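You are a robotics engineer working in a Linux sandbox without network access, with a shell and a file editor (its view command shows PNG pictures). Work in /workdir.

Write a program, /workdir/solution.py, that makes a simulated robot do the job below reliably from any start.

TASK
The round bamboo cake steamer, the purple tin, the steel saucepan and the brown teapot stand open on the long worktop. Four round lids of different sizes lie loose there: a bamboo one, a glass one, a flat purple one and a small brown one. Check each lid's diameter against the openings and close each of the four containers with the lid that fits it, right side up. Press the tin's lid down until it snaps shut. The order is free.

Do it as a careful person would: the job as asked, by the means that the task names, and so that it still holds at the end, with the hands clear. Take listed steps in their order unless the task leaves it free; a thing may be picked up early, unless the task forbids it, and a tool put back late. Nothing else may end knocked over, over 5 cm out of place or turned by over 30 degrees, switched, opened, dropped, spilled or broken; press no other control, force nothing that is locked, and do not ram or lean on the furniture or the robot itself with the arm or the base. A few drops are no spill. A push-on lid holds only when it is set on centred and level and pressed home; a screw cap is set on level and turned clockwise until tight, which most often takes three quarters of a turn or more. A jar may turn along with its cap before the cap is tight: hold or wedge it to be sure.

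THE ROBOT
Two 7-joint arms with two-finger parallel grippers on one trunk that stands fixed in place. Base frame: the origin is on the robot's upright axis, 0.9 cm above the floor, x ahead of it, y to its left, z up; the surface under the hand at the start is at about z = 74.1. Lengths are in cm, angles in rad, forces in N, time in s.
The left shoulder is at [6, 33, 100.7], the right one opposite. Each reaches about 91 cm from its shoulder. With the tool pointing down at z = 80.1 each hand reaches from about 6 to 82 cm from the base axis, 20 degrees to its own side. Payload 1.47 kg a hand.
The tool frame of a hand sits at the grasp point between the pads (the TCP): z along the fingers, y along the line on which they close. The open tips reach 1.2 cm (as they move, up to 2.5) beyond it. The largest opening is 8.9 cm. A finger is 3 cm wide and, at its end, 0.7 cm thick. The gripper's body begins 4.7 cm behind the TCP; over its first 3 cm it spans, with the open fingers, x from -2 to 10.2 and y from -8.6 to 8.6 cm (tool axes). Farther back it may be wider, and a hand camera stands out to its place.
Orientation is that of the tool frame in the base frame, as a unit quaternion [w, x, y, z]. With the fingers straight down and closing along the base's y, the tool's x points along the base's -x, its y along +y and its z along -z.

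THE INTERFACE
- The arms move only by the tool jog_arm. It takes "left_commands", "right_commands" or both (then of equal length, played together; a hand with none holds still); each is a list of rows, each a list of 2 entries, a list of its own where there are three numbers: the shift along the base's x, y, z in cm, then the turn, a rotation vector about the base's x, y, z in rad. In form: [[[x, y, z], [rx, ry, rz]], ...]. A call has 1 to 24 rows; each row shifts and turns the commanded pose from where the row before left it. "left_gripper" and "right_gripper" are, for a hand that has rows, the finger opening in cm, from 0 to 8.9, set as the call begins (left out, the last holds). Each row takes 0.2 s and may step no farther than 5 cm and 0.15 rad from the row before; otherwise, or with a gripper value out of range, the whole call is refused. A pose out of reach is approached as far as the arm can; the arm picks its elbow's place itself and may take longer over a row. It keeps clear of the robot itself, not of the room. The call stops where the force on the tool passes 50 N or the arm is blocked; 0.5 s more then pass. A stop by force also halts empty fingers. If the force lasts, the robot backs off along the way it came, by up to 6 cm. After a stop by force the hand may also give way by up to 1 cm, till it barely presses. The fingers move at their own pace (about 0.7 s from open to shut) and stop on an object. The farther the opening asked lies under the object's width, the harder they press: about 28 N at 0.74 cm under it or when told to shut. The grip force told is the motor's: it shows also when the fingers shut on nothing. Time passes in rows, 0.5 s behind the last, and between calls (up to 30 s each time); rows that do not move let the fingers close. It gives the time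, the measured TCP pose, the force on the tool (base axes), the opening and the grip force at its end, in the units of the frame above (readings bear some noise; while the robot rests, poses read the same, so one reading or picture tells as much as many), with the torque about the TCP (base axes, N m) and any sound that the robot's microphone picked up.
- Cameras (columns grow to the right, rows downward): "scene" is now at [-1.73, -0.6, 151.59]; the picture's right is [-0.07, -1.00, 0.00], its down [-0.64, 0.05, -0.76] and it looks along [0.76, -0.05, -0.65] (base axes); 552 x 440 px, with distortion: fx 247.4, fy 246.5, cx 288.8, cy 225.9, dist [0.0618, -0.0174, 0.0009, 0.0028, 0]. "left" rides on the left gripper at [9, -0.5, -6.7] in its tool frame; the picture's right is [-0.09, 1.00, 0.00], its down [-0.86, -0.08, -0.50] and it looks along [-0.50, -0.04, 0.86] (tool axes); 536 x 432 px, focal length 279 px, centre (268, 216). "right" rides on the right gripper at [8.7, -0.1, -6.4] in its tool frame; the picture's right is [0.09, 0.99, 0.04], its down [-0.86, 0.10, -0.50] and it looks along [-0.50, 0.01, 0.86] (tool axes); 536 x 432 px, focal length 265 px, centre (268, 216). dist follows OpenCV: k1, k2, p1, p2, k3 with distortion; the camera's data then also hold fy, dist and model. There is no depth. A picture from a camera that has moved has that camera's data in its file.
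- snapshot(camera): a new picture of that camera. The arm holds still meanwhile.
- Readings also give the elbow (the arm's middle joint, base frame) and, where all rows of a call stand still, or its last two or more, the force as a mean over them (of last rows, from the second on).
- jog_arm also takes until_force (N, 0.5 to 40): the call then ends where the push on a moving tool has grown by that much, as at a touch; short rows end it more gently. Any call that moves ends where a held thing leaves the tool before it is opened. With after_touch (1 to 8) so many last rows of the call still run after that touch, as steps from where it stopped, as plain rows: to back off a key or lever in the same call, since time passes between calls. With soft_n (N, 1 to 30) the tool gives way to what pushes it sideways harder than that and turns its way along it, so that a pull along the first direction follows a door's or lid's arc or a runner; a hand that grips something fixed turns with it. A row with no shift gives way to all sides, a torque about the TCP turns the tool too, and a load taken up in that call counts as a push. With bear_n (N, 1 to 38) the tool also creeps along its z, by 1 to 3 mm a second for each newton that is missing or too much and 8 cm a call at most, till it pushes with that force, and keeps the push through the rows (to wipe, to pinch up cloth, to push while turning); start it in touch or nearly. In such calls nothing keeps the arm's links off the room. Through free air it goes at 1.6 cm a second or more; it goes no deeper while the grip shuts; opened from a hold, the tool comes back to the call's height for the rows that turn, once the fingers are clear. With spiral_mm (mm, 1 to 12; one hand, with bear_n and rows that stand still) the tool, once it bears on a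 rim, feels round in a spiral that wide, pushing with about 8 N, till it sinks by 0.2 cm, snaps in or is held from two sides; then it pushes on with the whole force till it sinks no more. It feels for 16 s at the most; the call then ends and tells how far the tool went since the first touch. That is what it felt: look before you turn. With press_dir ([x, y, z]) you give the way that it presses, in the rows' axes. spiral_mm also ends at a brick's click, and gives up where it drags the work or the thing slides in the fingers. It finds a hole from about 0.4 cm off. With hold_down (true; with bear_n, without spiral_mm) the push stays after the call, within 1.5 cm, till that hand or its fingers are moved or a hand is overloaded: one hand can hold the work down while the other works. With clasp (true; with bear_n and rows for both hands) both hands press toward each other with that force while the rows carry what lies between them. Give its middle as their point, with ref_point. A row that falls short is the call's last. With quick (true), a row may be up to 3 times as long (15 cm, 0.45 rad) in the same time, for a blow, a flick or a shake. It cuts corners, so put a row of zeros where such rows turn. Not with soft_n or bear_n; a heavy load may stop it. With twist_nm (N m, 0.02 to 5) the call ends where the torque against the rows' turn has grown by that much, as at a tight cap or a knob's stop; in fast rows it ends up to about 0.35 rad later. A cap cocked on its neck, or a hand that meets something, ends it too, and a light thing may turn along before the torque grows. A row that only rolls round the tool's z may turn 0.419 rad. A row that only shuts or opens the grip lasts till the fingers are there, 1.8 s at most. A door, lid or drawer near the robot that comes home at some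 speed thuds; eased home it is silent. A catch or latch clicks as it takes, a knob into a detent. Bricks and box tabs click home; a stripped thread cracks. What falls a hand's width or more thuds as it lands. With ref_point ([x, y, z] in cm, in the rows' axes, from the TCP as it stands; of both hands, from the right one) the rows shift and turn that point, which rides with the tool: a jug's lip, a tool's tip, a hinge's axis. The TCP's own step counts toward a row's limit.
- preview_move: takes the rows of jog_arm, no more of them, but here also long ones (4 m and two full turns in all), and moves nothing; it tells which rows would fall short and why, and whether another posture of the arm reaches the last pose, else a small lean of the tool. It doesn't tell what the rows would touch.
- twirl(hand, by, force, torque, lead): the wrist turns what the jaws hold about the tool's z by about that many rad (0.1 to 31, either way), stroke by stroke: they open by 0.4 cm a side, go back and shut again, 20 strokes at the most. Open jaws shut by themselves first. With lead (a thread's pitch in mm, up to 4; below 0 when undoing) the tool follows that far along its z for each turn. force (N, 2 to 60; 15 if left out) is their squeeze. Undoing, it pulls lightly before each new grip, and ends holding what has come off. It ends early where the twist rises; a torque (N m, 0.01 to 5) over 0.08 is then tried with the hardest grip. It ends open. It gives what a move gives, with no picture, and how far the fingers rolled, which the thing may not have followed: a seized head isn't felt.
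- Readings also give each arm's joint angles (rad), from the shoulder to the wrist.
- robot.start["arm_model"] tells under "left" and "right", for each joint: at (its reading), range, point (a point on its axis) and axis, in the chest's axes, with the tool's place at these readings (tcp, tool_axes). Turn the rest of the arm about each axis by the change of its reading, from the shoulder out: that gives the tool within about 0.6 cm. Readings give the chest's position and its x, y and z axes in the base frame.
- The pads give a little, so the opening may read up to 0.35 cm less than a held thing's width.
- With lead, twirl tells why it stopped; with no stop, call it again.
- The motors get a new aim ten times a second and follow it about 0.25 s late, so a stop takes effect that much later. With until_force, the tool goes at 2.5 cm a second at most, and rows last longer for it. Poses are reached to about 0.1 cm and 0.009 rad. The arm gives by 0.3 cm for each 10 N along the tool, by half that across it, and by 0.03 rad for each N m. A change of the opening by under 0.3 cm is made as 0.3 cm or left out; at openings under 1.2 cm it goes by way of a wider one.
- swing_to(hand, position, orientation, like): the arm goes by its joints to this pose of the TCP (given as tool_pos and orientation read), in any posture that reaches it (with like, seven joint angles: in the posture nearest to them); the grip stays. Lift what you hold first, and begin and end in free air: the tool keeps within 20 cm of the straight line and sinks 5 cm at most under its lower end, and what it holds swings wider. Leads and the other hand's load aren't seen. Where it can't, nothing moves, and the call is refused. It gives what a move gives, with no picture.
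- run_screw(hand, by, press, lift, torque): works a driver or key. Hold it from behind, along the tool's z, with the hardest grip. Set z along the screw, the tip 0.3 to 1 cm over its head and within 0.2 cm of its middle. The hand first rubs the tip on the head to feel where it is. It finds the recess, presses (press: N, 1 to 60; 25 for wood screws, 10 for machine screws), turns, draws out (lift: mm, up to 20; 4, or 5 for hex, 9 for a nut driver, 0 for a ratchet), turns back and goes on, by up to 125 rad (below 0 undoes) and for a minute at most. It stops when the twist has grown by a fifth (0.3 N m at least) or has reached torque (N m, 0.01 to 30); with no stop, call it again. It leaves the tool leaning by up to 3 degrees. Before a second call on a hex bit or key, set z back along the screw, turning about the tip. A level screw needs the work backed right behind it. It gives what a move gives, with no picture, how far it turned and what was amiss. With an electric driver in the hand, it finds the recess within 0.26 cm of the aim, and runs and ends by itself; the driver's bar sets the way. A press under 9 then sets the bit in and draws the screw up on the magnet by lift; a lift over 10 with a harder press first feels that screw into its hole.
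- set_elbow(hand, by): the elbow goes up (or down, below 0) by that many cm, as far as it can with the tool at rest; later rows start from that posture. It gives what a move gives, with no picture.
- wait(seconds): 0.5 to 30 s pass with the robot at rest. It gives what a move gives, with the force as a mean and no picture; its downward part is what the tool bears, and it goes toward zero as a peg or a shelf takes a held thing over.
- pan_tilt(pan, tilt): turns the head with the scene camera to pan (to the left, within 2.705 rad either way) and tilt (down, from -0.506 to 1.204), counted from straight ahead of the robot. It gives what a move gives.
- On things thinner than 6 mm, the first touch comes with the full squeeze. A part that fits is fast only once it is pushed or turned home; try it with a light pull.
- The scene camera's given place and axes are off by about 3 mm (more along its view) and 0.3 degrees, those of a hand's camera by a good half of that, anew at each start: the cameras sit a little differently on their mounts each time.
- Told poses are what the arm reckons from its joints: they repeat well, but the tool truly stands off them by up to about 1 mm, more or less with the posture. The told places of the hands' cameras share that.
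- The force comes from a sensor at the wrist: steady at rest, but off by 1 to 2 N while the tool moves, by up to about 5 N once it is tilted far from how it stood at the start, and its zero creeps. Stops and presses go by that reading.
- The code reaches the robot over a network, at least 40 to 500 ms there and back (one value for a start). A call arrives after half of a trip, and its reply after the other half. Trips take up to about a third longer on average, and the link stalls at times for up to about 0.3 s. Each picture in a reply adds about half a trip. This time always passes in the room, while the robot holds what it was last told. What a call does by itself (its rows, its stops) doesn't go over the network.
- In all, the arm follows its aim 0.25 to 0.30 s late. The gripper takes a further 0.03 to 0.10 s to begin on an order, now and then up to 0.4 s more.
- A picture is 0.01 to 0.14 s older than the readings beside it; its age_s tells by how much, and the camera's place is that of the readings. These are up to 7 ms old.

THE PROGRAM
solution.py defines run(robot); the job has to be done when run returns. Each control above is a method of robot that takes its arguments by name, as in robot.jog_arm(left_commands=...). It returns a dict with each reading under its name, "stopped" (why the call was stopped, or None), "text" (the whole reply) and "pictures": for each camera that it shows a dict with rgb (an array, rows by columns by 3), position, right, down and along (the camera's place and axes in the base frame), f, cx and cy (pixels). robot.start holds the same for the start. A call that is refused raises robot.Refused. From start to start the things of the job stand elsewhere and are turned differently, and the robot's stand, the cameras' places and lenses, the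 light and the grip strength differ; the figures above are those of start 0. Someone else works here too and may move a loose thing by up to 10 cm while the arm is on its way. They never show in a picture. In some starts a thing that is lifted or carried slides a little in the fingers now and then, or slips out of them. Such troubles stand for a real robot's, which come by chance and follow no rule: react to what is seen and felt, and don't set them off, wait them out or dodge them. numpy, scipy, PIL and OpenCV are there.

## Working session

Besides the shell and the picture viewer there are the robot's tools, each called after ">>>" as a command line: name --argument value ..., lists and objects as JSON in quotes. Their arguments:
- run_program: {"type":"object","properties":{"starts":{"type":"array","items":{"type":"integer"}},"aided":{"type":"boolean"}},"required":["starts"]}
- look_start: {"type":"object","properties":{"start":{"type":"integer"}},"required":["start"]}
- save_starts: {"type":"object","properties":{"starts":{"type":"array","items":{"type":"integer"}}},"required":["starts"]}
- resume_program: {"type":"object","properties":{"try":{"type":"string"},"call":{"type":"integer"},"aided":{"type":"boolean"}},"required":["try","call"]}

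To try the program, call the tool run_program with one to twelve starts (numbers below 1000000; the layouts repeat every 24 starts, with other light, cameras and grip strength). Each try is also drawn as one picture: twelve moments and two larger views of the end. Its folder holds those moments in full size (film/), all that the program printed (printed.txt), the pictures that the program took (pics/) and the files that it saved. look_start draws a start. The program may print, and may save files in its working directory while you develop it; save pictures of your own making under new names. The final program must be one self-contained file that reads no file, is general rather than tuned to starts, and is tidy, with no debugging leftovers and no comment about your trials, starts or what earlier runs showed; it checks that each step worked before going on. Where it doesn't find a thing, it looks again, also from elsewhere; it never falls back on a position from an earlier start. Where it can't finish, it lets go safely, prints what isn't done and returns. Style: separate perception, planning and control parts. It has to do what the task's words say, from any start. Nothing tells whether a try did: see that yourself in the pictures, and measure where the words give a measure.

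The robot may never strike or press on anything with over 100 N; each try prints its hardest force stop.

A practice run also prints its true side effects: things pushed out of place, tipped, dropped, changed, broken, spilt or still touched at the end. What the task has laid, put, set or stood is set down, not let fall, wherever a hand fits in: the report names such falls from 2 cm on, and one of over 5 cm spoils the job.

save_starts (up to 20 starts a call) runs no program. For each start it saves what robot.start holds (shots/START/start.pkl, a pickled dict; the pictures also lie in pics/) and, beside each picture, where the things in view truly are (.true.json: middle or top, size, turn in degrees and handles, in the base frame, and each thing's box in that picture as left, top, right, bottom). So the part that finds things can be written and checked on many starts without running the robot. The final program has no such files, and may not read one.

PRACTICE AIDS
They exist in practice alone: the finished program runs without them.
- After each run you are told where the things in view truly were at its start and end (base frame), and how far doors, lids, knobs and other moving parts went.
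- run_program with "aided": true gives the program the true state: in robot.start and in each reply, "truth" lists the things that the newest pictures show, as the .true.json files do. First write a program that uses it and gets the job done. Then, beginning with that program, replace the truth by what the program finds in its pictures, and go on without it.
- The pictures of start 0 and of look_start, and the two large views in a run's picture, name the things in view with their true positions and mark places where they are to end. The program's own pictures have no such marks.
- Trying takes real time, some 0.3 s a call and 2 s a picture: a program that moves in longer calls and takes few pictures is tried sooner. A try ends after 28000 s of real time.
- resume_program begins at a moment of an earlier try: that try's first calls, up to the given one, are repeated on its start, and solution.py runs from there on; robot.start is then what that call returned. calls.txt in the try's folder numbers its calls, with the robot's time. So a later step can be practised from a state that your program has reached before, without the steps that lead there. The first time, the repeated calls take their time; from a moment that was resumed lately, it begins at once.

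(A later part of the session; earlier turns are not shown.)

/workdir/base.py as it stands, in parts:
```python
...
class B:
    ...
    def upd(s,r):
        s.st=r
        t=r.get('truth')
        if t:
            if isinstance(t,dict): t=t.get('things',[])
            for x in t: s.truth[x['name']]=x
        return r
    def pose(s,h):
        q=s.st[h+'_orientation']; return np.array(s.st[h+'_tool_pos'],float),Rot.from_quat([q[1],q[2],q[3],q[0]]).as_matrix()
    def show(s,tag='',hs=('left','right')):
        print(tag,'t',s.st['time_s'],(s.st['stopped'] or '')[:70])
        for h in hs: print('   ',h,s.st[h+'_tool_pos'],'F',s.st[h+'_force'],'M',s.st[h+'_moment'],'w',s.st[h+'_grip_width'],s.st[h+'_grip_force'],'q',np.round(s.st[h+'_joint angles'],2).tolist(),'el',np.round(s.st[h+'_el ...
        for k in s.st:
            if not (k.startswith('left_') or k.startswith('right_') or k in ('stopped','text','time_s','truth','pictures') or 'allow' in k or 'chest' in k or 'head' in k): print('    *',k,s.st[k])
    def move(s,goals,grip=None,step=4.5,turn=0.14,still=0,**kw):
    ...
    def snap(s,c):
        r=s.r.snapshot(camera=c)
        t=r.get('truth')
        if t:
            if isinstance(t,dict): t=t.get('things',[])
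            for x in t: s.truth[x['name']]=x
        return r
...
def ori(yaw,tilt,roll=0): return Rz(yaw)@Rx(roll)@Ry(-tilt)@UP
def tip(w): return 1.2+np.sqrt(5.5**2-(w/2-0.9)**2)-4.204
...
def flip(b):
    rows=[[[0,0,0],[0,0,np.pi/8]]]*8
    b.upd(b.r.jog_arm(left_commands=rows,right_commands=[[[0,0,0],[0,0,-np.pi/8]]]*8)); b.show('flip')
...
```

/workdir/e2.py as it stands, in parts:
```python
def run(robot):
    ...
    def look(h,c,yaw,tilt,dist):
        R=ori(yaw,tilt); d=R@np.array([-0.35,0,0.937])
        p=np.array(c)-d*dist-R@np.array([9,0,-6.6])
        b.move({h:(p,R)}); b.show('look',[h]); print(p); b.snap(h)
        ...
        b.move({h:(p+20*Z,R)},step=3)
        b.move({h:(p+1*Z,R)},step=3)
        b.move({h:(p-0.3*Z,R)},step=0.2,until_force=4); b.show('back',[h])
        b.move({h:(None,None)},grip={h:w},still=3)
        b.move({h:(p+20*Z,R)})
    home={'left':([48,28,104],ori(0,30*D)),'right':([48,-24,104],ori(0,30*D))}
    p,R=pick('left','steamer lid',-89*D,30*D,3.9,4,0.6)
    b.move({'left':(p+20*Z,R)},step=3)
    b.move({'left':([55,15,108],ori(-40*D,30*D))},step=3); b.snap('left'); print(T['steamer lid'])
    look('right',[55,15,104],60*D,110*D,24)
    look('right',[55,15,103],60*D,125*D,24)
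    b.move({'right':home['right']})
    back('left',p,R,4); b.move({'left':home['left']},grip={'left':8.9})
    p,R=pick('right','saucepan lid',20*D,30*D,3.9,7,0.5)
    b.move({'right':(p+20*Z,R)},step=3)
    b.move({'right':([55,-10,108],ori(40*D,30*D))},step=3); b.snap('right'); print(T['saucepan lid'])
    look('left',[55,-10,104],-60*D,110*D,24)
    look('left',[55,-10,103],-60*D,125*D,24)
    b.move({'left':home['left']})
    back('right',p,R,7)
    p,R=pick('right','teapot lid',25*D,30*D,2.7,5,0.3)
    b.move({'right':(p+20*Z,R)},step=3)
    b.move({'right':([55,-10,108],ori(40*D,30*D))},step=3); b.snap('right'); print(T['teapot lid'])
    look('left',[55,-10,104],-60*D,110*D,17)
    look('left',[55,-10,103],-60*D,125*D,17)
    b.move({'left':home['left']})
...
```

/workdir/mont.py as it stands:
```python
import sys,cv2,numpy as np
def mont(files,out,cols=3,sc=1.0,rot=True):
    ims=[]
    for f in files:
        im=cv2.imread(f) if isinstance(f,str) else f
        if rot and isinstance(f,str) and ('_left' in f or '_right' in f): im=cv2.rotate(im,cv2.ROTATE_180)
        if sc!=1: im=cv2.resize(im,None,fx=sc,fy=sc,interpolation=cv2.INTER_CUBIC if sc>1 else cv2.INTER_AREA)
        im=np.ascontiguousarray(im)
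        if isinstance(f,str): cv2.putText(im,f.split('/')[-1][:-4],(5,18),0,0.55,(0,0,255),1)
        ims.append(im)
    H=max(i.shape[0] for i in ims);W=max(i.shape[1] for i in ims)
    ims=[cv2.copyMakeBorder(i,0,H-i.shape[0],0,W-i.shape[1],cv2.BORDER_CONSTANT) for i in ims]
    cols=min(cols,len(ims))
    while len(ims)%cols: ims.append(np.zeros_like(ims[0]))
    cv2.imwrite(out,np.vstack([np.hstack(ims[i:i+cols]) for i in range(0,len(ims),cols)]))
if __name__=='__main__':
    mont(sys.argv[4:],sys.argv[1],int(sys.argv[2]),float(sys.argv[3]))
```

>>> run_program --starts '[0]' --aided true

```text
start 0: the program crashed; ended at 24 s after 18 calls; force stops 0; side effects: steamer lid is still touched; picture: runs/005_start0/film.png
truly, at the start (base frame, cm): steamer lid middle [55.1, 33.9, 76.7], turned -89.0 degrees; bamboo steamer middle [80.0, 25.3, 77.7], turned -103.0 degrees; purple milk powder tin middle [82.3, 6.1, 82.5], turned -175.0 degrees; teapot lid middle [69.0, 7.4, 76.1], turned 9.0 degrees; teapot middle [59.5, -26.5, 80.0], turned -81.0 degrees; saucepan lid middle [55.6, -9.1, 77.0], turned -89.0 degrees; saucepan middle [87.8, -17.9, 79.0], turned -12.0 degrees; tin lid middle [53.3, 12.9, 74.7], turned -89.0 degrees
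truly, at the end (base frame, cm): steamer lid middle [55.5, 14.7, 103.6], turned -40.0 degrees; bamboo steamer middle [80.0, 25.3, 77.7], turned -103.0 degrees; purple milk powder tin middle [82.3, 6.1, 82.5], turned -175.0 degrees; teapot lid middle [69.0, 7.4, 76.1], turned 9.0 degrees; teapot middle [59.5, -26.5, 80.0], turned -81.0 degrees; saucepan lid middle [55.6, -9.1, 77.0], turned -89.0 degrees; saucepan middle [87.8, -17.9, 79.0], turned -12.0 degrees; tin lid middle [53.3, 12.9, 74.7], turned -89.0 degrees; top drawer middle [63.9, 12.0, 61.1], slid to 0.0 (shut 0.0, open 38.0)
truly, parts that move: top drawer slides from 0 (shut) to 380 (open) mm: 0 at the start, 0 to 0 on the way, 0 at the end; middle drawer slides from 0 (shut) to 380 (open) mm: 0 at the start, 0 to 0 on the way, 0 at the end; right sink cupboard door turns from 0 (shut) to 88 (open) degrees: 0 at the start, 0 to 0 on the way, 0 at the end
.03] w 0.79 27.6 q [1.78, -1.01, -1.86, 2.06, -0.58, 0.9, -1.37] el [16.0, 57.0, 115.0]
lift t 14.9 
    left [55.08, 34.54, 85.87] F [0.1, 0.4, -1.3] M [-0.06, 0.01, 0.0] w 0.79 27.5 q [1.72, -0.97, -1.76, 2.04, -0.52, 0.99, -1.37] el [15.0, 57.0, 116.0]
{'name': 'steamer lid', 'centre': [55.1, 34.0, 81.5], 'size': [20.0, 20.0, 5.1], 'yaw': -89.0, 'tilt': 0, 'foot_top_z': [78.9, 84.2], 'handles': [[55.1, 34.0, 83.9]]}
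{'name': 'steamer lid', 'centre': [55.5, 14.7, 103.6], 'size': [20.0, 20.0, 5.1], 'yaw': -40.0, 'tilt': 0, 'foot_top_z': [101.0, 106.1], 'handles': [[55.5, 14.7, 106.0]]}
look t 22.7 
    right [47.68, 2.28, 98.01] F [-2.2, -0.2, -0.8] M [0.07, 0.05, -0.24] w 8.88 0.1 q [-0.23, 1.09, 0.76, 2.29, -0.89, -1.47, -0.49] el [34.0, -36.0, 111.0]
[47.63768786  2.24810132 98.00216839]
Traceback (most recent call last):
  File "solution.py", line 92, in run
    look('right',[55,15,103],60*D,125*D,24)
    ~~~~^^^^^^^^^^^^^^^^^^^^^^^^^^^^^^^^^^^
  File "solution.py", line 72, in look
    b.move({h:(p,R)}); b.show('look',[h]); print(p); b.snap(h)
    ~~~~~~^^^^^^^^^^^
  File "solution.py", line 42, in move
    if 'as was asked' not in s.st['stopped']: raise RuntimeError(s.st['text'])
                                              ^^^^^^^^^^^^^^^^^^^^^^^^^^^^^^^^
RuntimeError: time_s: 24.0
left_tool_pos: [55.01, 15.04, 107.94]
left_orientation: [0.089, 0.908, -0.331, 0.241]
left_force: [0.6, 0.0, -1.4]
left_moment: [-0.01, 0.07, -0.06]
left_grip_width: 0.79
left_grip_force: 28.3
left_joint angles: [1.353, -0.374, -0.948, 2.121, -0.195, 0.75, -0.227]
left_elbow: [8.5, 41.61, 129.1]
right_tool_pos: [48.22, 3.49, 95.08]
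right_orientation: [-0.434, 0.432, 0.251, 0.75]
right_force: [-3.1, -0.4, -1.4]
right_moment: [0.13, 0.13, -0.33]
right_grip_width: 8.88
right_grip_force: 0.1
right_joint angles: [-0.197, 1.405, 0.801, 2.049, -1.112, -1.489, -0.571]
right_elbow: [35.69, -35.07, 101.91]
right joints allow a turn about the tool's z of: [3.84, -2.618]
the right forearm leant on something, up to 199 N
chest position: [-0.01, -0.01, 100.71]
chest axes: [[1.0, 0.0, 0.0002], [0.0, 1.0, 0.0], [-0.0002, 0.0, 1.0]]
head pan, tilt: [-0.072, 0.702]
stops so far: 1
stopped in row 2 (right hand): the arm was blocked; the commanded pose is now the measured one
```

```bash
cd /workdir; python3 - <<'E'
s=open('e2.py').read()
s=s.replace("[55,15,108]","[55,15,118]").replace("[55,-10,108]","[55,-10,118]")
s=s.replace("""    look('right',[55,15,104],60*D,110*D,24)
    look('right',[55,15,103],60*D,125*D,24)""","""    look('right',[55,15,113],60*D,105*D,24)
    look('right',[55,15,107],60*D,105*D,24)""")
s=s.replace("[55,-10,104],-60*D,110*D","[55,-10,112],-60*D,105*D").replace("[55,-10,103],-60*D,125*D","[55,-10,107],-60*D,105*D")
open('e2.py','w').write(s)
E
cat base.py e2.py > solution.py
```

```text
(no output)
```

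>>> run_program --starts '[0]' --aided true

```text
start 0: the program ran to its end; ended at 108 s after 66 calls; force stops 0; side effects: teapot tipped; teapot was pushed out of place; teapot hangs over the edge; picture: runs/006_start0/film.png
truly, at the start (base frame, cm): steamer lid middle [55.1, 33.9, 76.7], turned -89.0 degrees; bamboo steamer middle [80.0, 25.3, 77.7], turned -103.0 degrees; purple milk powder tin middle [82.3, 6.1, 82.5], turned -175.0 degrees; teapot lid middle [69.0, 7.4, 76.1], turned 9.0 degrees; teapot middle [59.5, -26.5, 80.0], turned -81.0 degrees; saucepan lid middle [55.6, -9.1, 77.0], turned -89.0 degrees; saucepan middle [87.8, -17.9, 79.0], turned -12.0 degrees; tin lid middle [53.3, 12.9, 74.7], turned -89.0 degrees
truly, at the end (base frame, cm): steamer lid middle [55.1, 34.0, 76.7], turned -89.0 degrees; bamboo steamer middle [80.0, 25.3, 77.7], turned -103.0 degrees; purple milk powder tin middle [82.3, 6.1, 82.5], turned -175.0 degrees; teapot lid middle [69.0, 7.5, 76.1], turned 9.0 degrees; teapot middle [64.5, -24.0, 80.8], turned -81.0 degrees; saucepan lid middle [55.6, -9.0, 77.0], turned -90.0 degrees; saucepan middle [87.8, -17.9, 79.0], turned -12.0 degrees; tin lid middle [53.3, 12.9, 74.7], turned -89.0 degrees; top drawer middle [63.9, 12.0, 61.1], slid to 0.0 (shut 0.0, open 38.0); dish rack middle [107.6, 4.5, 80.3], turned -89.0 degrees
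truly, parts that move: top drawer slides from 0 (shut) to 380 (open) mm: 0 at the start, 0 to 0 on the way, 0 at the end; middle drawer slides from 0 (shut) to 380 (open) mm: 0 at the start, 0 to 0 on the way, 0 at the end; right sink cupboard door turns from 0 (shut) to 88 (open) degrees: 0 at the start, 0 to 0 on the way, 0 at the end; spray bottle trigger turns from 0 (shut) to 20 (open) degrees: -0 at the start, -0 to -0 on the way, -0 at the end; food cupboard door turns from 0 (shut) to 88 (open) degrees: 0 at the start, 0 to 0 on the way, 0 at the end
5.1], 'handles': [[55.6, -9.0, 84.4]]}
{'name': 'saucepan lid', 'centre': [55.4, -9.5, 114.0], 'size': [18.0, 18.0, 5.8], 'yaw': -69.0, 'tilt': 2, 'foot_top_z': [110.6, 117.3], 'handles': [[55.4, -9.6, 116.3]]}
look t 58.4 
    left [47.39, 3.15, 107.35] F [2.6, -0.2, -2.2] M [-0.23, -0.3, -0.3] w 8.88 0.1 q [0.32, 0.44, -0.01, 2.46, -0.7, -1.64, 0.17] el [22.0, 28.0, 125.0]
[ 47.40433095   3.15608471 107.30832752]
look t 59.7 
    left [47.46, 3.18, 102.28] F [2.7, 0.4, -1.5] M [-0.12, -0.27, -0.36] w 8.88 0.1 q [0.07, 0.63, 0.27, 2.43, -0.77, -1.66, -0.05] el [27.0, 30.0, 121.0]
[ 47.40433095   3.15608471 102.30832752]
back t 70.2 stopped in row 7 (right hand): the force on the tool changed by as muc
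    right [55.14, -9.16, 80.97] F [-0.5, 0.1, -1.7] M [0.07, 0.05, 0.01] w 4.08 27.4 q [0.77, 0.35, -0.23, 2.37, 0.38, -0.09, -0.16] el [18.0, -24.0, 126.0]
    * stopped in row 7 (right hand) the force on the tool changed by as much as was asked; the commanded pose now lies on the row's line, as far along as the tool got
down t 80.3 
    right [68.68, 7.32, 79.69] F [-0.1, -0.6, -0.6] M [0.09, -0.06, 0.03] w 4.99 0.1 q [0.9, 0.92, -0.39, 1.45, 0.5, 0.33, -0.13] el [24.0, -14.0, 114.0]
[68.72810766  7.27321452 79.715     ]
shut t 82.1 
    right [68.66, 7.3, 79.67] F [-0.1, 0.0, -0.7] M [0.03, -0.07, -0.01] w 1.92 27.6 q [0.9, 0.92, -0.39, 1.45, 0.5, 0.32, -0.14] el [24.0, -14.0, 114.0]
lift t 84.2 
    right [68.78, 7.28, 84.71] F [-0.3, 0.2, -1.0] M [-0.02, -0.05, -0.02] w 1.92 27.4 q [0.91, 0.83, -0.42, 1.45, 0.46, 0.42, -0.12] el [23.0, -15.0, 117.0]
{'name': 'teapot lid', 'centre': [69.1, 7.5, 81.2], 'size': [8.6, 8.6, 4.0], 'yaw': 9.0, 'tilt': 0, 'foot_top_z': [79.1, 83.2], 'handles': [[69.1, 7.5, 82.7]]}
{'name': 'teapot lid', 'centre': [55.2, -9.7, 114.5], 'size': [8.6, 8.6, 4.0], 'yaw': 24.0, 'tilt': 0, 'foot_top_z': [112.5, 116.5], 'handles': [[55.2, -9.7, 116.1]]}
look t 93.1 
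    left [50.96, -2.68, 106.68] F [2.5, -0.4, -1.8] M [-0.19, -0.29, -0.27] w 8.88 0.0 q [-0.12, 0.65, 0.62, 2.29, -0.71, -1.38, -0.09] el [27.0, 32.0, 122.0]
[ 50.88913803  -2.8797782  106.63940336]
look t 94.2 
    left [50.85, -2.88, 101.64] F [2.5, -0.1, -1.7] M [-0.16, -0.28, -0.3] w 8.88 0.1 q [-0.07, 0.8, 0.57, 2.25, -0.74, -1.44, -0.19] el [30.0, 32.0, 118.0]
[ 50.88913803  -2.8797782  101.63940336]
back t 104.4 
    right [68.71, 7.31, 79.66] F [-1.1, 0.1, 2.4] M [-0.08, -0.13, -0.03] w 1.92 27.9 q [0.9, 0.92, -0.39, 1.45, 0.51, 0.33, -0.14] el [24.0, -14.0, 114.0]
```

```bash
cd /workdir; grep -v "^{\|^\[\|\* stop" runs/006_start0/printed.txt | head -26; ls runs/006_start0/pics/*png | xargs -n1 basename | tr '\n' ' '; ls runs/006_start0/film
```

```text
flip t 2.3 
    left [40.76, 21.82, 107.85] F [0.2, 0.1, -0.1] M [-0.01, 0.02, 0.0] w 8.88 0.1 q [0.84, -0.43, -0.42, 2.09, -0.17, 1.44, 0.48] el [2.0, 40.0, 129.0]
    right [43.29, -16.41, 105.97] F [0.1, 0.0, -0.1] M [0.0, 0.02, -0.01] w 8.88 0.0 q [1.04, -0.29, -0.54, 2.02, -0.15, 1.37, 0.55] el [6.0, -38.0, 130.0]
survey t 3.8 
    left [50.03, 22.0, 108.03] F [0.4, 0.0, 0.1] M [0.01, 0.05, -0.03] w 8.88 0.1 q [0.76, -0.49, -0.39, 2.33, -0.5, 0.83, 0.62] el [0.0, 41.0, 129.0]
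    right [50.01, -18.05, 108.03] F [-0.2, -0.2, -0.3] M [0.03, -0.04, 0.01] w 8.88 0.1 q [0.9, -0.44, -0.43, 2.28, -0.56, 0.86, 0.75] el [3.0, -41.0, 129.0]
down t 11.0 
    left [55.04, 34.47, 80.94] F [0.2, 0.2, -0.3] M [-0.05, 0.01, 0.0] w 4.01 0.0 q [1.78, -1.01, -1.87, 2.06, -0.58, 0.9, -1.37] el [16.0, 57.0, 115.0]
shut t 12.8 
    left [55.09, 34.46, 81.04] F [0.9, -0.5, 2.1] M [-0.06, -0.04, -0.03] w 0.79 27.6 q [1.78, -1.01, -1.86, 2.06, -0.58, 0.9, -1.37] el [16.0, 57.0, 115.0]
lift t 14.9 
    left [55.08, 34.54, 85.87] F [0.1, 0.4, -1.3] M [-0.06, 0.01, 0.0] w 0.79 27.5 q [1.72, -0.97, -1.76, 2.04, -0.52, 0.99, -1.37] el [15.0, 57.0, 116.0]
look t 22.4 
    right [47.36, 1.75, 108.31] F [-1.8, 0.2, -1.4] M [0.18, -0.03, -0.24] w 8.88 0.1 q [-0.0, 0.48, 0.49, 2.42, -0.64, -1.47, -0.01] el [24.0, -31.0, 124.0]
look t 23.5 
    right [47.43, 1.86, 102.22] F [-1.9, -0.4, -1.1] M [0.11, 0.0, -0.22] w 8.88 0.0 q [0.05, 0.69, 0.45, 2.38, -0.68, -1.56, -0.14] el [28.0, -30.0, 120.0]
back t 33.8 stopped in row 8 (left hand): the force on the tool changed by as much
    left [55.1, 34.52, 81.04] F [0.4, 0.3, 0.0] M [-0.03, 0.04, -0.01] w 0.79 27.5 q [1.78, -1.0, -1.87, 2.05, -0.56, 0.9, -1.39] el [16.0, 57.0, 115.0]
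down t 46.1 
    right [55.12, -9.25, 80.92] F [-0.1, 0.1, -0.2] M [-0.01, -0.02, -0.01] w 7.01 0.1 q [0.73, 0.35, -0.21, 2.37, 0.31, -0.09, -0.12] el [18.0, -24.0, 126.0]
shut t 47.9 
    right [55.09, -9.28, 80.93] F [-1.8, -0.4, 0.5] M [-0.35, -0.17, -0.15] w 4.08 28.0 q [0.72, 0.35, -0.21, 2.37, 0.31, -0.09, -0.12] el [18.0, -24.0, 126.0]
lift t 50.8 
    right [55.16, -9.21, 86.0] F [-0.6, 2.0, -5.1] M [0.19, -0.01, -0.01] w 4.08 27.9 q [0.95, 0.22, -0.46, 2.38, 0.23, 0.04, -0.05] el [14.0, -25.0, 128.0]
look t 58.4 
    left [47.39, 3.15, 107.35] F [2.6, -0.2, -2.2] M [-0.23, -0.3, -0.3] w 8.88 0.1 q [0.32, 0.44, -0.01, 2.46, -0.7, -1.64, 0.17] el [22.0, 28.0, 125.0]
000_left.png 000_right.png 000_scene.png 003_left.png 004_right.png 005_scene.png 007_left.png 011_left.png 013_left.png 017_left.png 020_right.png 022_right.png 034_right.png 038_right.png 040_right.png 044_right.png 047_left.png 049_left.png 060_right.png 064_right.png 066_right.png 070_right.png 072_left.png 075_left.png 00_0s.png
01_11s.png
02_17s.png
03_30s.png
04_42s.png
05_53s.png
06_58s.png
07_70s.png
08_82s.png
09_94s.png
10_100s.png
11_108s.png
```

```bash
cd /workdir; p=runs/006_start0/pics; python3 mont.py v/a.png 3 1.1 $p/017*png $p/020*png $p/022*png $p/044*png $p/047*png $p/049*png $p/070*png $p/072*png $p/075*png $p/003*png $p/004*png $p/005*png
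```

```text
(no output)
```

View /workdir/v/a.png

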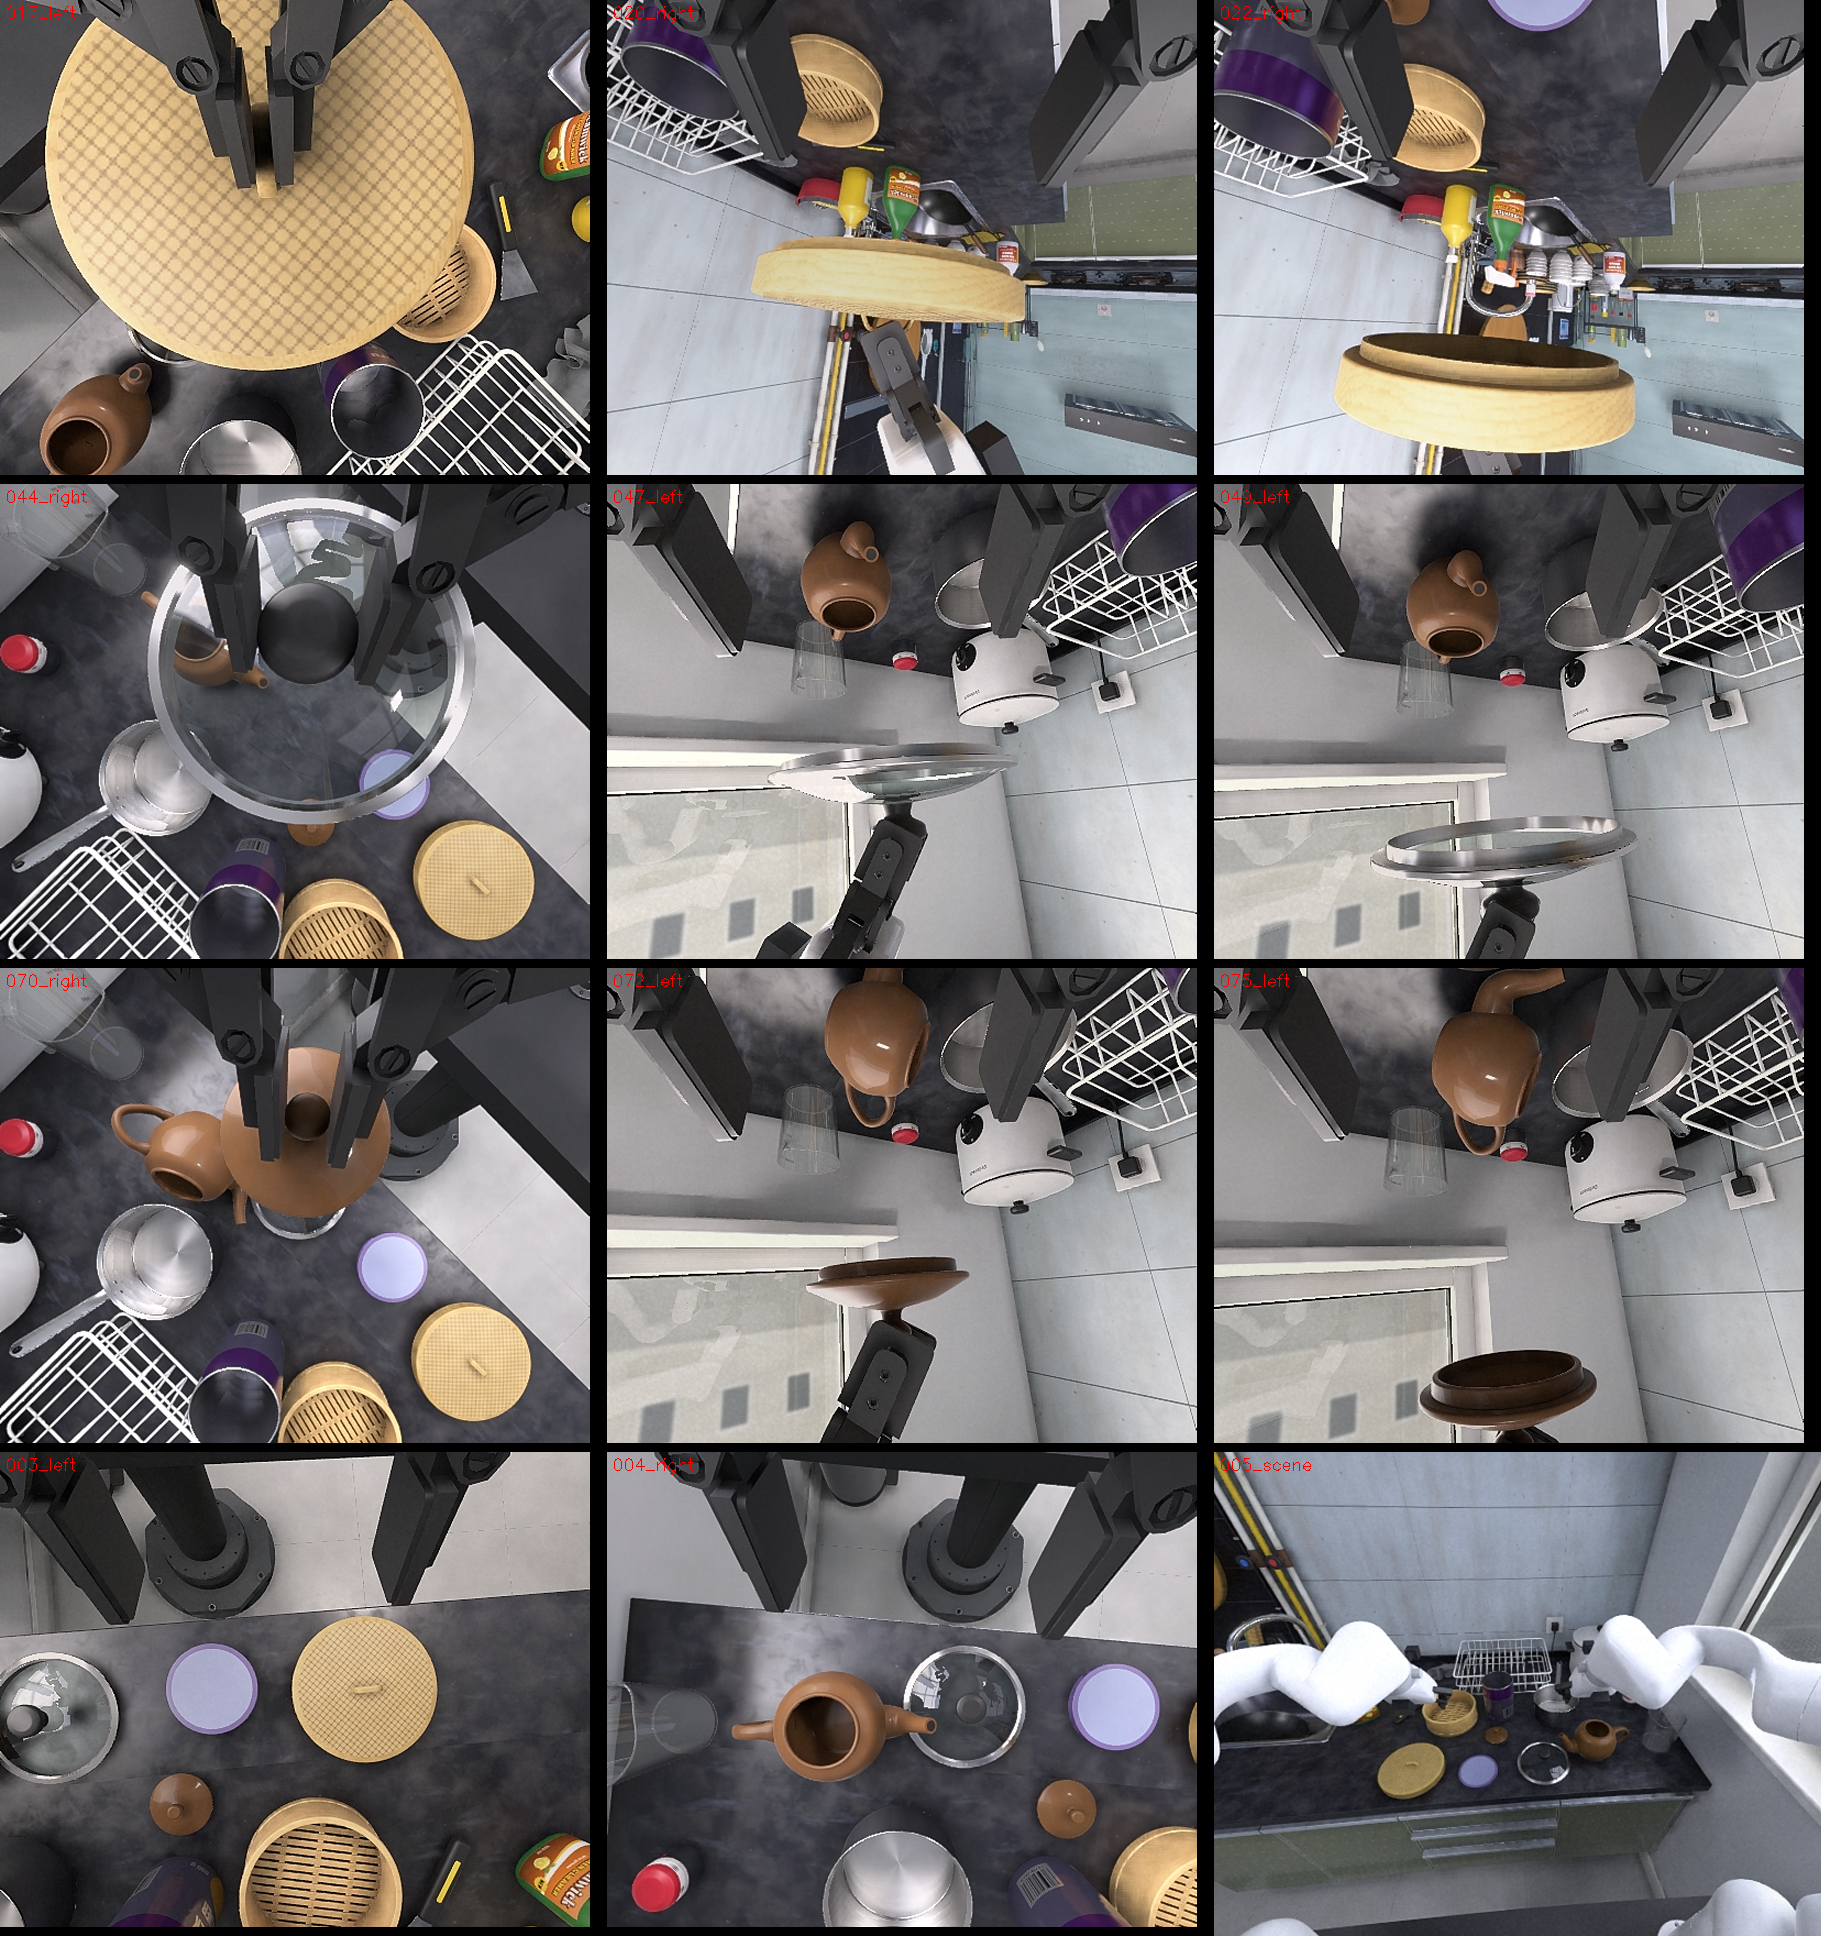

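```bash
cd /workdir; p=runs/006_start0/pics; python3 mont.py v/a.png 3 0.8 $p/040*png $p/060*png runs/006_start0/film/07*png
cat > e3.py <<'E'
def run(robot):
    b=B(robot); T=b.truth
    flip(b)
    zt=T['tin lid']['foot_top_z'][0]
    c=np.array(T['tin lid']['centre']); 
    SG={'left':1,'right':-1}
    R={h:ori(-s*12*D,45*D,-s*20*D) for h,s in SG.items()}
    corner={h:R[h]@np.array([-1.5,0.7*s,tip(0)]) for h,s in SG.items()}
    print(corner)
    def at(c,gap): return {h:(c+np.array([0,s*(6.4+gap),0])-corner[h],R[h]) for h,s in SG.items()}
    def tl():
        b.snap('left'); b.snap('right'); t=T['tin lid']; print('LID',t['centre'],t['tilt'],t['foot_top_z'],t['yaw'],'TIN',T['purple milk powder tin']['centre'])
    b.move(at(c+15*Z,4),grip={'left':0,'right':0}); b.show('above')
    b.move(at(c+2*Z,1.2)); b.show('above'); tl()
    for h in SG:
        b.move({h:at(c-1*Z,1.2)[h]},step=0.15,until_force=3); b.show('touch',[h])
        p,_=b.pose(h); print('corner z over table',(p+corner[h])[2]-zt)
        b.move({h:(p+0.25*Z,R[h])})
    z3=[[[0,0,0],[0,0,0]]]
    def clasp(d,n,**kw):
        mid=(b.pose('left')[0]-b.pose('right')[0])/2
        rows=[[list(np.array(d,float)/n),[0,0,0]]]*n
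        b.upd(robot.jog_arm(left_commands=rows,right_commands=rows,clasp=True,bear_n=10,ref_point=list(mid),**kw)); b.show('clasp'); tl()
    g=at(c,0.3)
    b.move({h:([*g[h][0][:2],b.pose(h)[0][2]],R[h]) for h in SG},step=0.3); b.show('near'); tl()
    clasp([0,0,0],8)
    clasp([0,0,3],6)
    clasp([0,0,18],12)
    t=np.array(T['purple milk powder tin']['centre']); l=np.array(T['tin lid']['centre'])
    clasp([t[0]-l[0],t[1]-l[1],0],20)
    l=np.array(T['tin lid']['centre'])
    clasp([t[0]-l[0],t[1]-l[1],zt+16.8+0.6+1-l[2]],8)
    l=np.array(T['tin lid']['centre'])
    clasp([t[0]-l[0],t[1]-l[1],-0.5],4)
    try: clasp([0,0,-2],20,until_force=4)
    except robot.Refused as e:
        print(e); clasp([0,0,-1],10)
    b.move({h:(b.pose(h)[0]+[0,s*1.5,0],R[h]) for h,s in SG.items()},step=0.3); b.show('open'); tl()
    b.move({h:(b.pose(h)[0]+[-5,s*10,8],R[h]) for h,s in SG.items()})
    b.move({'right':([55,-25,105],R['right'])})
    Rp=ori(-20*D,40*D); low=Rp@np.array([-1.5,0,tip(0)])
    top=np.array([t[0],t[1],zt+16.8])
    b.move({'left':(top+4*Z-low,Rp)}); b.show('over',['left']); tl()
    b.move({'left':(top-1*Z-low,Rp)},step=0.25,until_force=3); b.show('touch',['left']); tl(); print((b.pose('left')[0]+low)-top)
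    for f in (10,20,30,38):
        b.upd(robot.jog_arm(left_commands=z3*6,bear_n=f,press_dir=[0,0,-1])); b.show('press',['left']); tl(); print((b.pose('left')[0]+low)-top)
    b.move({'left':(top+4*Z-low,Rp)}); b.show('over',['left']); tl()
E
cat base.py e3.py > solution.py
```

```text
(no output)
```

View /workdir/v/a.png

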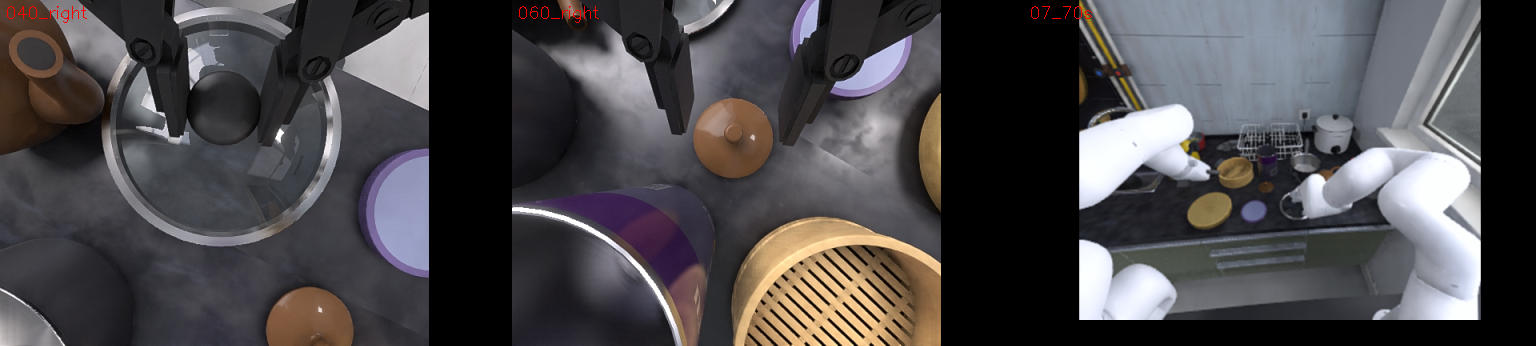

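>>> run_program --starts '[8]' --aided true

```text
start 8: the program ran to its end; ended at 66 s after 59 calls; force stops 0; side effects: none; picture: runs/007_start8/film.png
truly, at the start (base frame, cm): steamer lid middle [52.1, 42.9, 76.8], turned 7.0 degrees; bamboo steamer middle [76.7, 26.0, 77.8], turned 17.0 degrees; purple milk powder tin middle [80.6, 6.3, 82.6], turned -88.0 degrees; teapot lid middle [65.5, 7.7, 76.2], turned -88.0 degrees; teapot middle [55.6, -25.4, 80.2], turned -103.0 degrees; saucepan lid middle [55.1, -6.7, 77.2], turned -88.0 degrees; saucepan middle [87.6, -14.1, 79.1], turned -7.0 degrees; tin lid middle [52.2, 15.2, 74.8], turned -88.0 degrees
truly, at the end (base frame, cm): steamer lid middle [52.1, 42.9, 76.8], turned 7.0 degrees; bamboo steamer middle [76.7, 26.0, 77.8], turned 17.0 degrees; purple milk powder tin middle [80.6, 6.3, 82.6], turned -88.0 degrees; teapot lid middle [65.5, 7.7, 76.2], turned -88.0 degrees; teapot middle [55.6, -25.4, 80.2], turned -103.0 degrees; saucepan lid middle [55.1, -6.7, 77.2], turned -88.0 degrees; saucepan middle [87.6, -14.1, 79.1], turned -7.0 degrees; tin lid middle [80.6, 6.3, 90.8], turned -86.0 degrees; measuring jug middle [57.9, -46.3, 81.5], turned -139.0 degrees; dish rack middle [106.7, 8.3, 80.2], turned -88.0 degrees; top drawer middle [62.8, 14.6, 61.2], slid to 0.0 (shut 0.0, open 38.0)
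truly, parts that move: top drawer slides from 0 (shut) to 380 (open) mm: 0 at the start, 0 to 0 on the way, 0 at the end; spray bottle trigger turns from 0 (shut) to 20 (open) degrees: -0 at the start, -0 to -0 on the way, -0 at the end; middle drawer slides from 0 (shut) to 380 (open) mm: 0 at the start, 0 to 0 on the way, 0 at the end; rice cooker heat dial turns from 210 (shut) to 0 (open) degrees: 210 at the start, 210 to 210 on the way, 210 at the end
8, 0.48, -0.84] el [26.0, 22.0, 120.0]
    right [80.3, -2.95, 93.24] F [0.3, 0.1, -0.3] M [0.01, -0.01, 0.0] w 0.0 22.5 q [-0.11, 0.92, 0.64, 1.34, -0.86, 0.23, 0.8] el [32.0, -33.0, 115.0]
LID [80.6, 6.3, 90.9] 0 [90.3, 91.5] -86.0 TIN [80.6, 6.3, 82.6]
over t 49.5 
    left [80.23, 6.59, 97.91] F [0.1, -0.3, 0.1] M [-0.01, -0.02, 0.05] w 0.0 18.2 q [0.81, 0.83, -0.7, 1.26, 0.82, 0.57, -0.45] el [25.0, 18.0, 118.0]
LID [80.6, 6.3, 90.9] 0 [90.3, 91.5] -86.0 TIN [80.6, 6.3, 82.6]
touch t 54.1 stopped in row 18 (left hand): the force on the tool changed by as muc
    left [80.28, 6.46, 94.35] F [-0.2, -0.5, 1.0] M [0.02, -0.03, 0.08] w 0.0 22.3 q [0.8, 0.87, -0.67, 1.29, 0.89, 0.5, -0.5] el [26.0, 17.0, 116.0]
    * stopped in row 18 (left hand) the force on the tool changed by as much as was asked; the commanded pose now lies on the row's line, as far along as the tool got
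LID [80.6, 6.3, 90.9] 0 [90.3, 91.5] -86.0 TIN [80.6, 6.3, 82.6]
[0.06309154 0.02056608 0.53056314]
press t 56.5 
    left [80.3, 6.47, 94.31] F [-1.2, 0.3, 9.0] M [0.0, -0.07, 0.07] w 0.0 22.4 q [0.8, 0.86, -0.66, 1.3, 0.9, 0.48, -0.51] el [26.0, 17.0, 117.0]
LID [80.6, 6.3, 90.9] 0 [90.3, 91.5] -86.0 TIN [80.6, 6.3, 82.6]
[0.08309154 0.03056608 0.49056314]
press t 58.8 
    left [80.31, 6.49, 94.29] F [-6.2, 1.0, 19.5] M [0.03, 0.04, 0.07] w 0.0 22.4 q [0.8, 0.86, -0.65, 1.31, 0.91, 0.46, -0.52] el [26.0, 17.0, 117.0]
LID [80.7, 6.3, 90.9] 0 [90.3, 91.5] -86.0 TIN [80.6, 6.3, 82.6]
[0.09309154 0.05056608 0.47056314]
press t 61.0 
    left [80.37, 6.47, 94.21] F [-9.2, 2.2, 29.4] M [0.02, 0.15, 0.04] w 0.0 21.8 q [0.79, 0.86, -0.64, 1.31, 0.92, 0.44, -0.54] el [26.0, 17.0, 117.0]
    * heard snap
LID [80.8, 6.3, 90.8] 1 [90.1, 91.5] -86.0 TIN [80.7, 6.3, 82.7]
[0.15309154 0.03056608 0.39056314]
press t 63.8 stopped in row 6 (left hand): the arm was blocked; the commanded pose 
    left [80.47, 6.48, 94.28] F [-0.8, 0.1, 3.1] M [-0.05, 0.04, 0.0] w 0.0 21.9 q [0.78, 0.85, -0.62, 1.32, 0.91, 0.42, -0.55] el [26.0, 18.0, 117.0]
    * stops so far 1
    * stopped in row 6 (left hand) the arm was blocked; the commanded pose is now the measured one
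LID [80.9, 6.3, 90.9] 1 [90.1, 91.6] -86.0 TIN [80.8, 6.3, 82.7]
[0.25309154 0.04056608 0.46056314]
over t 65.9 
    left [80.26, 6.25, 97.48] F [0.3, 0.1, 0.5] M [-0.04, 0.01, 0.01] w 0.0 18.2 q [0.8, 0.83, -0.68, 1.26, 0.82, 0.56, -0.44] el [25.0, 18.0, 117.0]
    * stops so far 1
LID [80.6, 6.3, 90.8] 0 [90.2, 91.4] -86.0 TIN [80.6, 6.3, 82.6]
```

```bash
cd /workdir; grep -v "\* stop" runs/007_start8/printed.txt | head -56 | sed 's/ q \[.*//; s/TIN.*//'; ls runs/007_start8/pics/*png | xargs -n1 basename | tr '\n' ' '
```

```text
flip t 2.3 
    left [32.51, 21.88, 113.14] F [-0.3, 0.0, -0.2] M [0.0, -0.05, -0.01] w 8.88 0.1
    right [36.22, -14.56, 111.76] F [0.3, 0.0, 0.0] M [0.0, 0.04, 0.01] w 8.88 0.1
{'left': array([ 0.30364994, -1.70669485, -2.36651951]), 'right': array([ 0.30364994,  1.70669485, -2.36651951])}
above t 5.2 
    left [51.86, 27.35, 92.18] F [-0.7, 0.0, 0.4] M [-0.03, -0.09, 0.08] w 0.0 19.2
    right [51.88, 3.03, 92.14] F [-0.2, 0.2, 0.2] M [-0.02, 0.0, -0.03] w 0.0 22.5
above t 6.6 
    left [51.89, 24.48, 79.1] F [-0.5, -0.5, 0.4] M [0.01, -0.08, 0.12] w 0.0 19.2
    right [51.93, 5.89, 79.12] F [0.0, 0.1, -0.1] M [0.01, -0.02, -0.01] w 0.0 22.5
LID [52.2, 15.2, 74.8] 0 [74.2, 75.4] -88.0 
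touch t 11.0 stopped in row 17 (left hand): the force on the tool changed by as muc
    left [51.91, 24.45, 77.0] F [-0.1, 0.0, 1.0] M [0.0, 0.0, 0.07] w 0.0 18.7
corner z over table 0.433480494617001
touch t 15.8 stopped in row 16 (right hand): the force on the tool changed by as mu
    right [51.94, 5.91, 77.0] F [-0.1, -0.3, 0.4] M [0.02, -0.01, 0.01] w 0.0 22.8
corner z over table 0.433480494617001
near t 17.9 
    left [51.88, 23.54, 77.25] F [-0.1, -0.4, 0.1] M [-0.02, -0.06, 0.07] w 0.0 18.6
    right [51.89, 6.74, 77.25] F [0.1, 0.1, 0.0] M [0.0, 0.0, 0.0] w 0.0 22.5
LID [52.2, 15.2, 74.8] 0 [74.2, 75.4] -88.0 
clasp t 20.6 
    left [51.97, 22.96, 77.25] F [-0.7, 9.7, 1.7] M [0.13, -0.08, 0.06] w 0.0 18.7
    right [52.17, 7.31, 77.21] F [-0.6, -10.3, 1.9] M [-0.18, -0.03, -0.06] w 0.0 22.8
LID [52.5, 15.1, 74.8] 0 [74.2, 75.4] -87.0 
clasp t 23.0 
    left [52.03, 22.92, 80.11] F [-0.1, 9.9, 0.2] M [0.17, 0.0, 0.02] w 0.0 19.2
    right [52.19, 7.26, 80.06] F [0.4, -9.7, -0.1] M [-0.21, -0.01, -0.07] w 0.0 22.5
LID [52.5, 15.1, 77.7] 0 [77.1, 78.3] -87.0 
clasp t 26.8 
    left [51.99, 22.9, 98.09] F [-0.4, 11.4, -0.2] M [0.22, -0.02, 0.02] w 0.0 18.6
    right [52.37, 7.32, 98.08] F [0.8, -11.1, -0.2] M [-0.23, -0.03, -0.09] w 0.0 23.4
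LID [52.5, 15.1, 95.7] 0 [95.1, 96.4] -86.0 
clasp t 31.9 
    left [80.06, 14.27, 98.36] F [-0.8, 9.7, 0.0] M [0.24, -0.07, 0.14] w 0.0 19.1
    right [80.27, -1.25, 98.27] F [0.4, -9.9, -0.2] M [-0.23, -0.04, -0.08] w 0.0 22.5
LID [80.6, 6.5, 95.9] 0 [95.2, 96.5] -87.0 
clasp t 34.6 
    left [80.09, 14.01, 95.01] F [-0.3, 9.5, 0.1] M [0.24, 0.01, 0.08] w 0.0 18.7
    right [80.33, -1.53, 94.96] F [0.9, -9.7, 0.4] M [-0.24, 0.05, -0.07] w 0.0 22.4
LID [80.6, 6.2, 92.6] 0 [91.9, 93.2] -87.0 
clasp t 36.5 
    left [80.11, 14.03, 94.49] F [0.0, 9.6, 0.1] M [0.19, 0.0, 0.06] w 0.0 18.2
    right [80.34, -1.5, 94.47] F [0.3, -9.7, 0.1] M [-0.18, 0.01, -0.04] w 0.0 22.3
LID [80.6, 6.3, 92.0] 1 [91.4, 92.7] -86.0 
clasp t 41.0 stopped in row 18 (left hand): the force on the tool changed by as muc
    left [80.09, 14.16, 93.39] F [0.0, 1.3, 0.3] M [0.0, -0.01, 0.04] w 0.0 19.0
    right [80.35, -1.51, 93.23] F [0.1, -1.3, 0.3] M [-0.03, -0.01, -0.02] w 0.0 22.9
LID [80.6, 6.3, 90.9] 0 [90.3, 91.5] -86.0 
open t 43.1 
    left [80.15, 15.56, 93.36] F [-0.3, -0.6, 0.1] M [0.0, -0.08, 0.11] w 0.0 18.6
    right [80.3, -2.95, 93.24] F [0.3, 0.1, -0.3] M [0.01, -0.01, 0.0] w 0.0 22.5
LID [80.6, 6.3, 90.9] 0 [90.3, 91.5] -86.0 
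over t 49.5 
    left [80.23, 6.59, 97.91] F [0.1, -0.3, 0.1] M [-0.01, -0.02, 0.05] w 0.0 18.2
LID [80.6, 6.3, 90.9] 0 [90.3, 91.5] -86.0 
000_left.png 000_right.png 000_scene.png 005_left.png 006_right.png 014_left.png 015_right.png 017_left.png 018_right.png 021_left.png 022_right.png 024_left.png 025_right.png 028_left.png 029_right.png 031_left.png 032_right.png 034_left.png 035_right.png 038_left.png 039_right.png 041_left.png 042_right.png 047_left.png 048_right.png 051_left.png 052_right.png 054_left.png 055_right.png 057_left.png 058_right.png 061_left.png 062_right.png 064_left.png 065_right.png 067_left.png 069_right.png 
```

```bash
cd /workdir; p=runs/007_start8/pics; python3 mont.py v/a.png 3 1.0 $p/017*png $p/018*png $p/028*png $p/029*png $p/041*png $p/047*png
```

```text
(no output)
```

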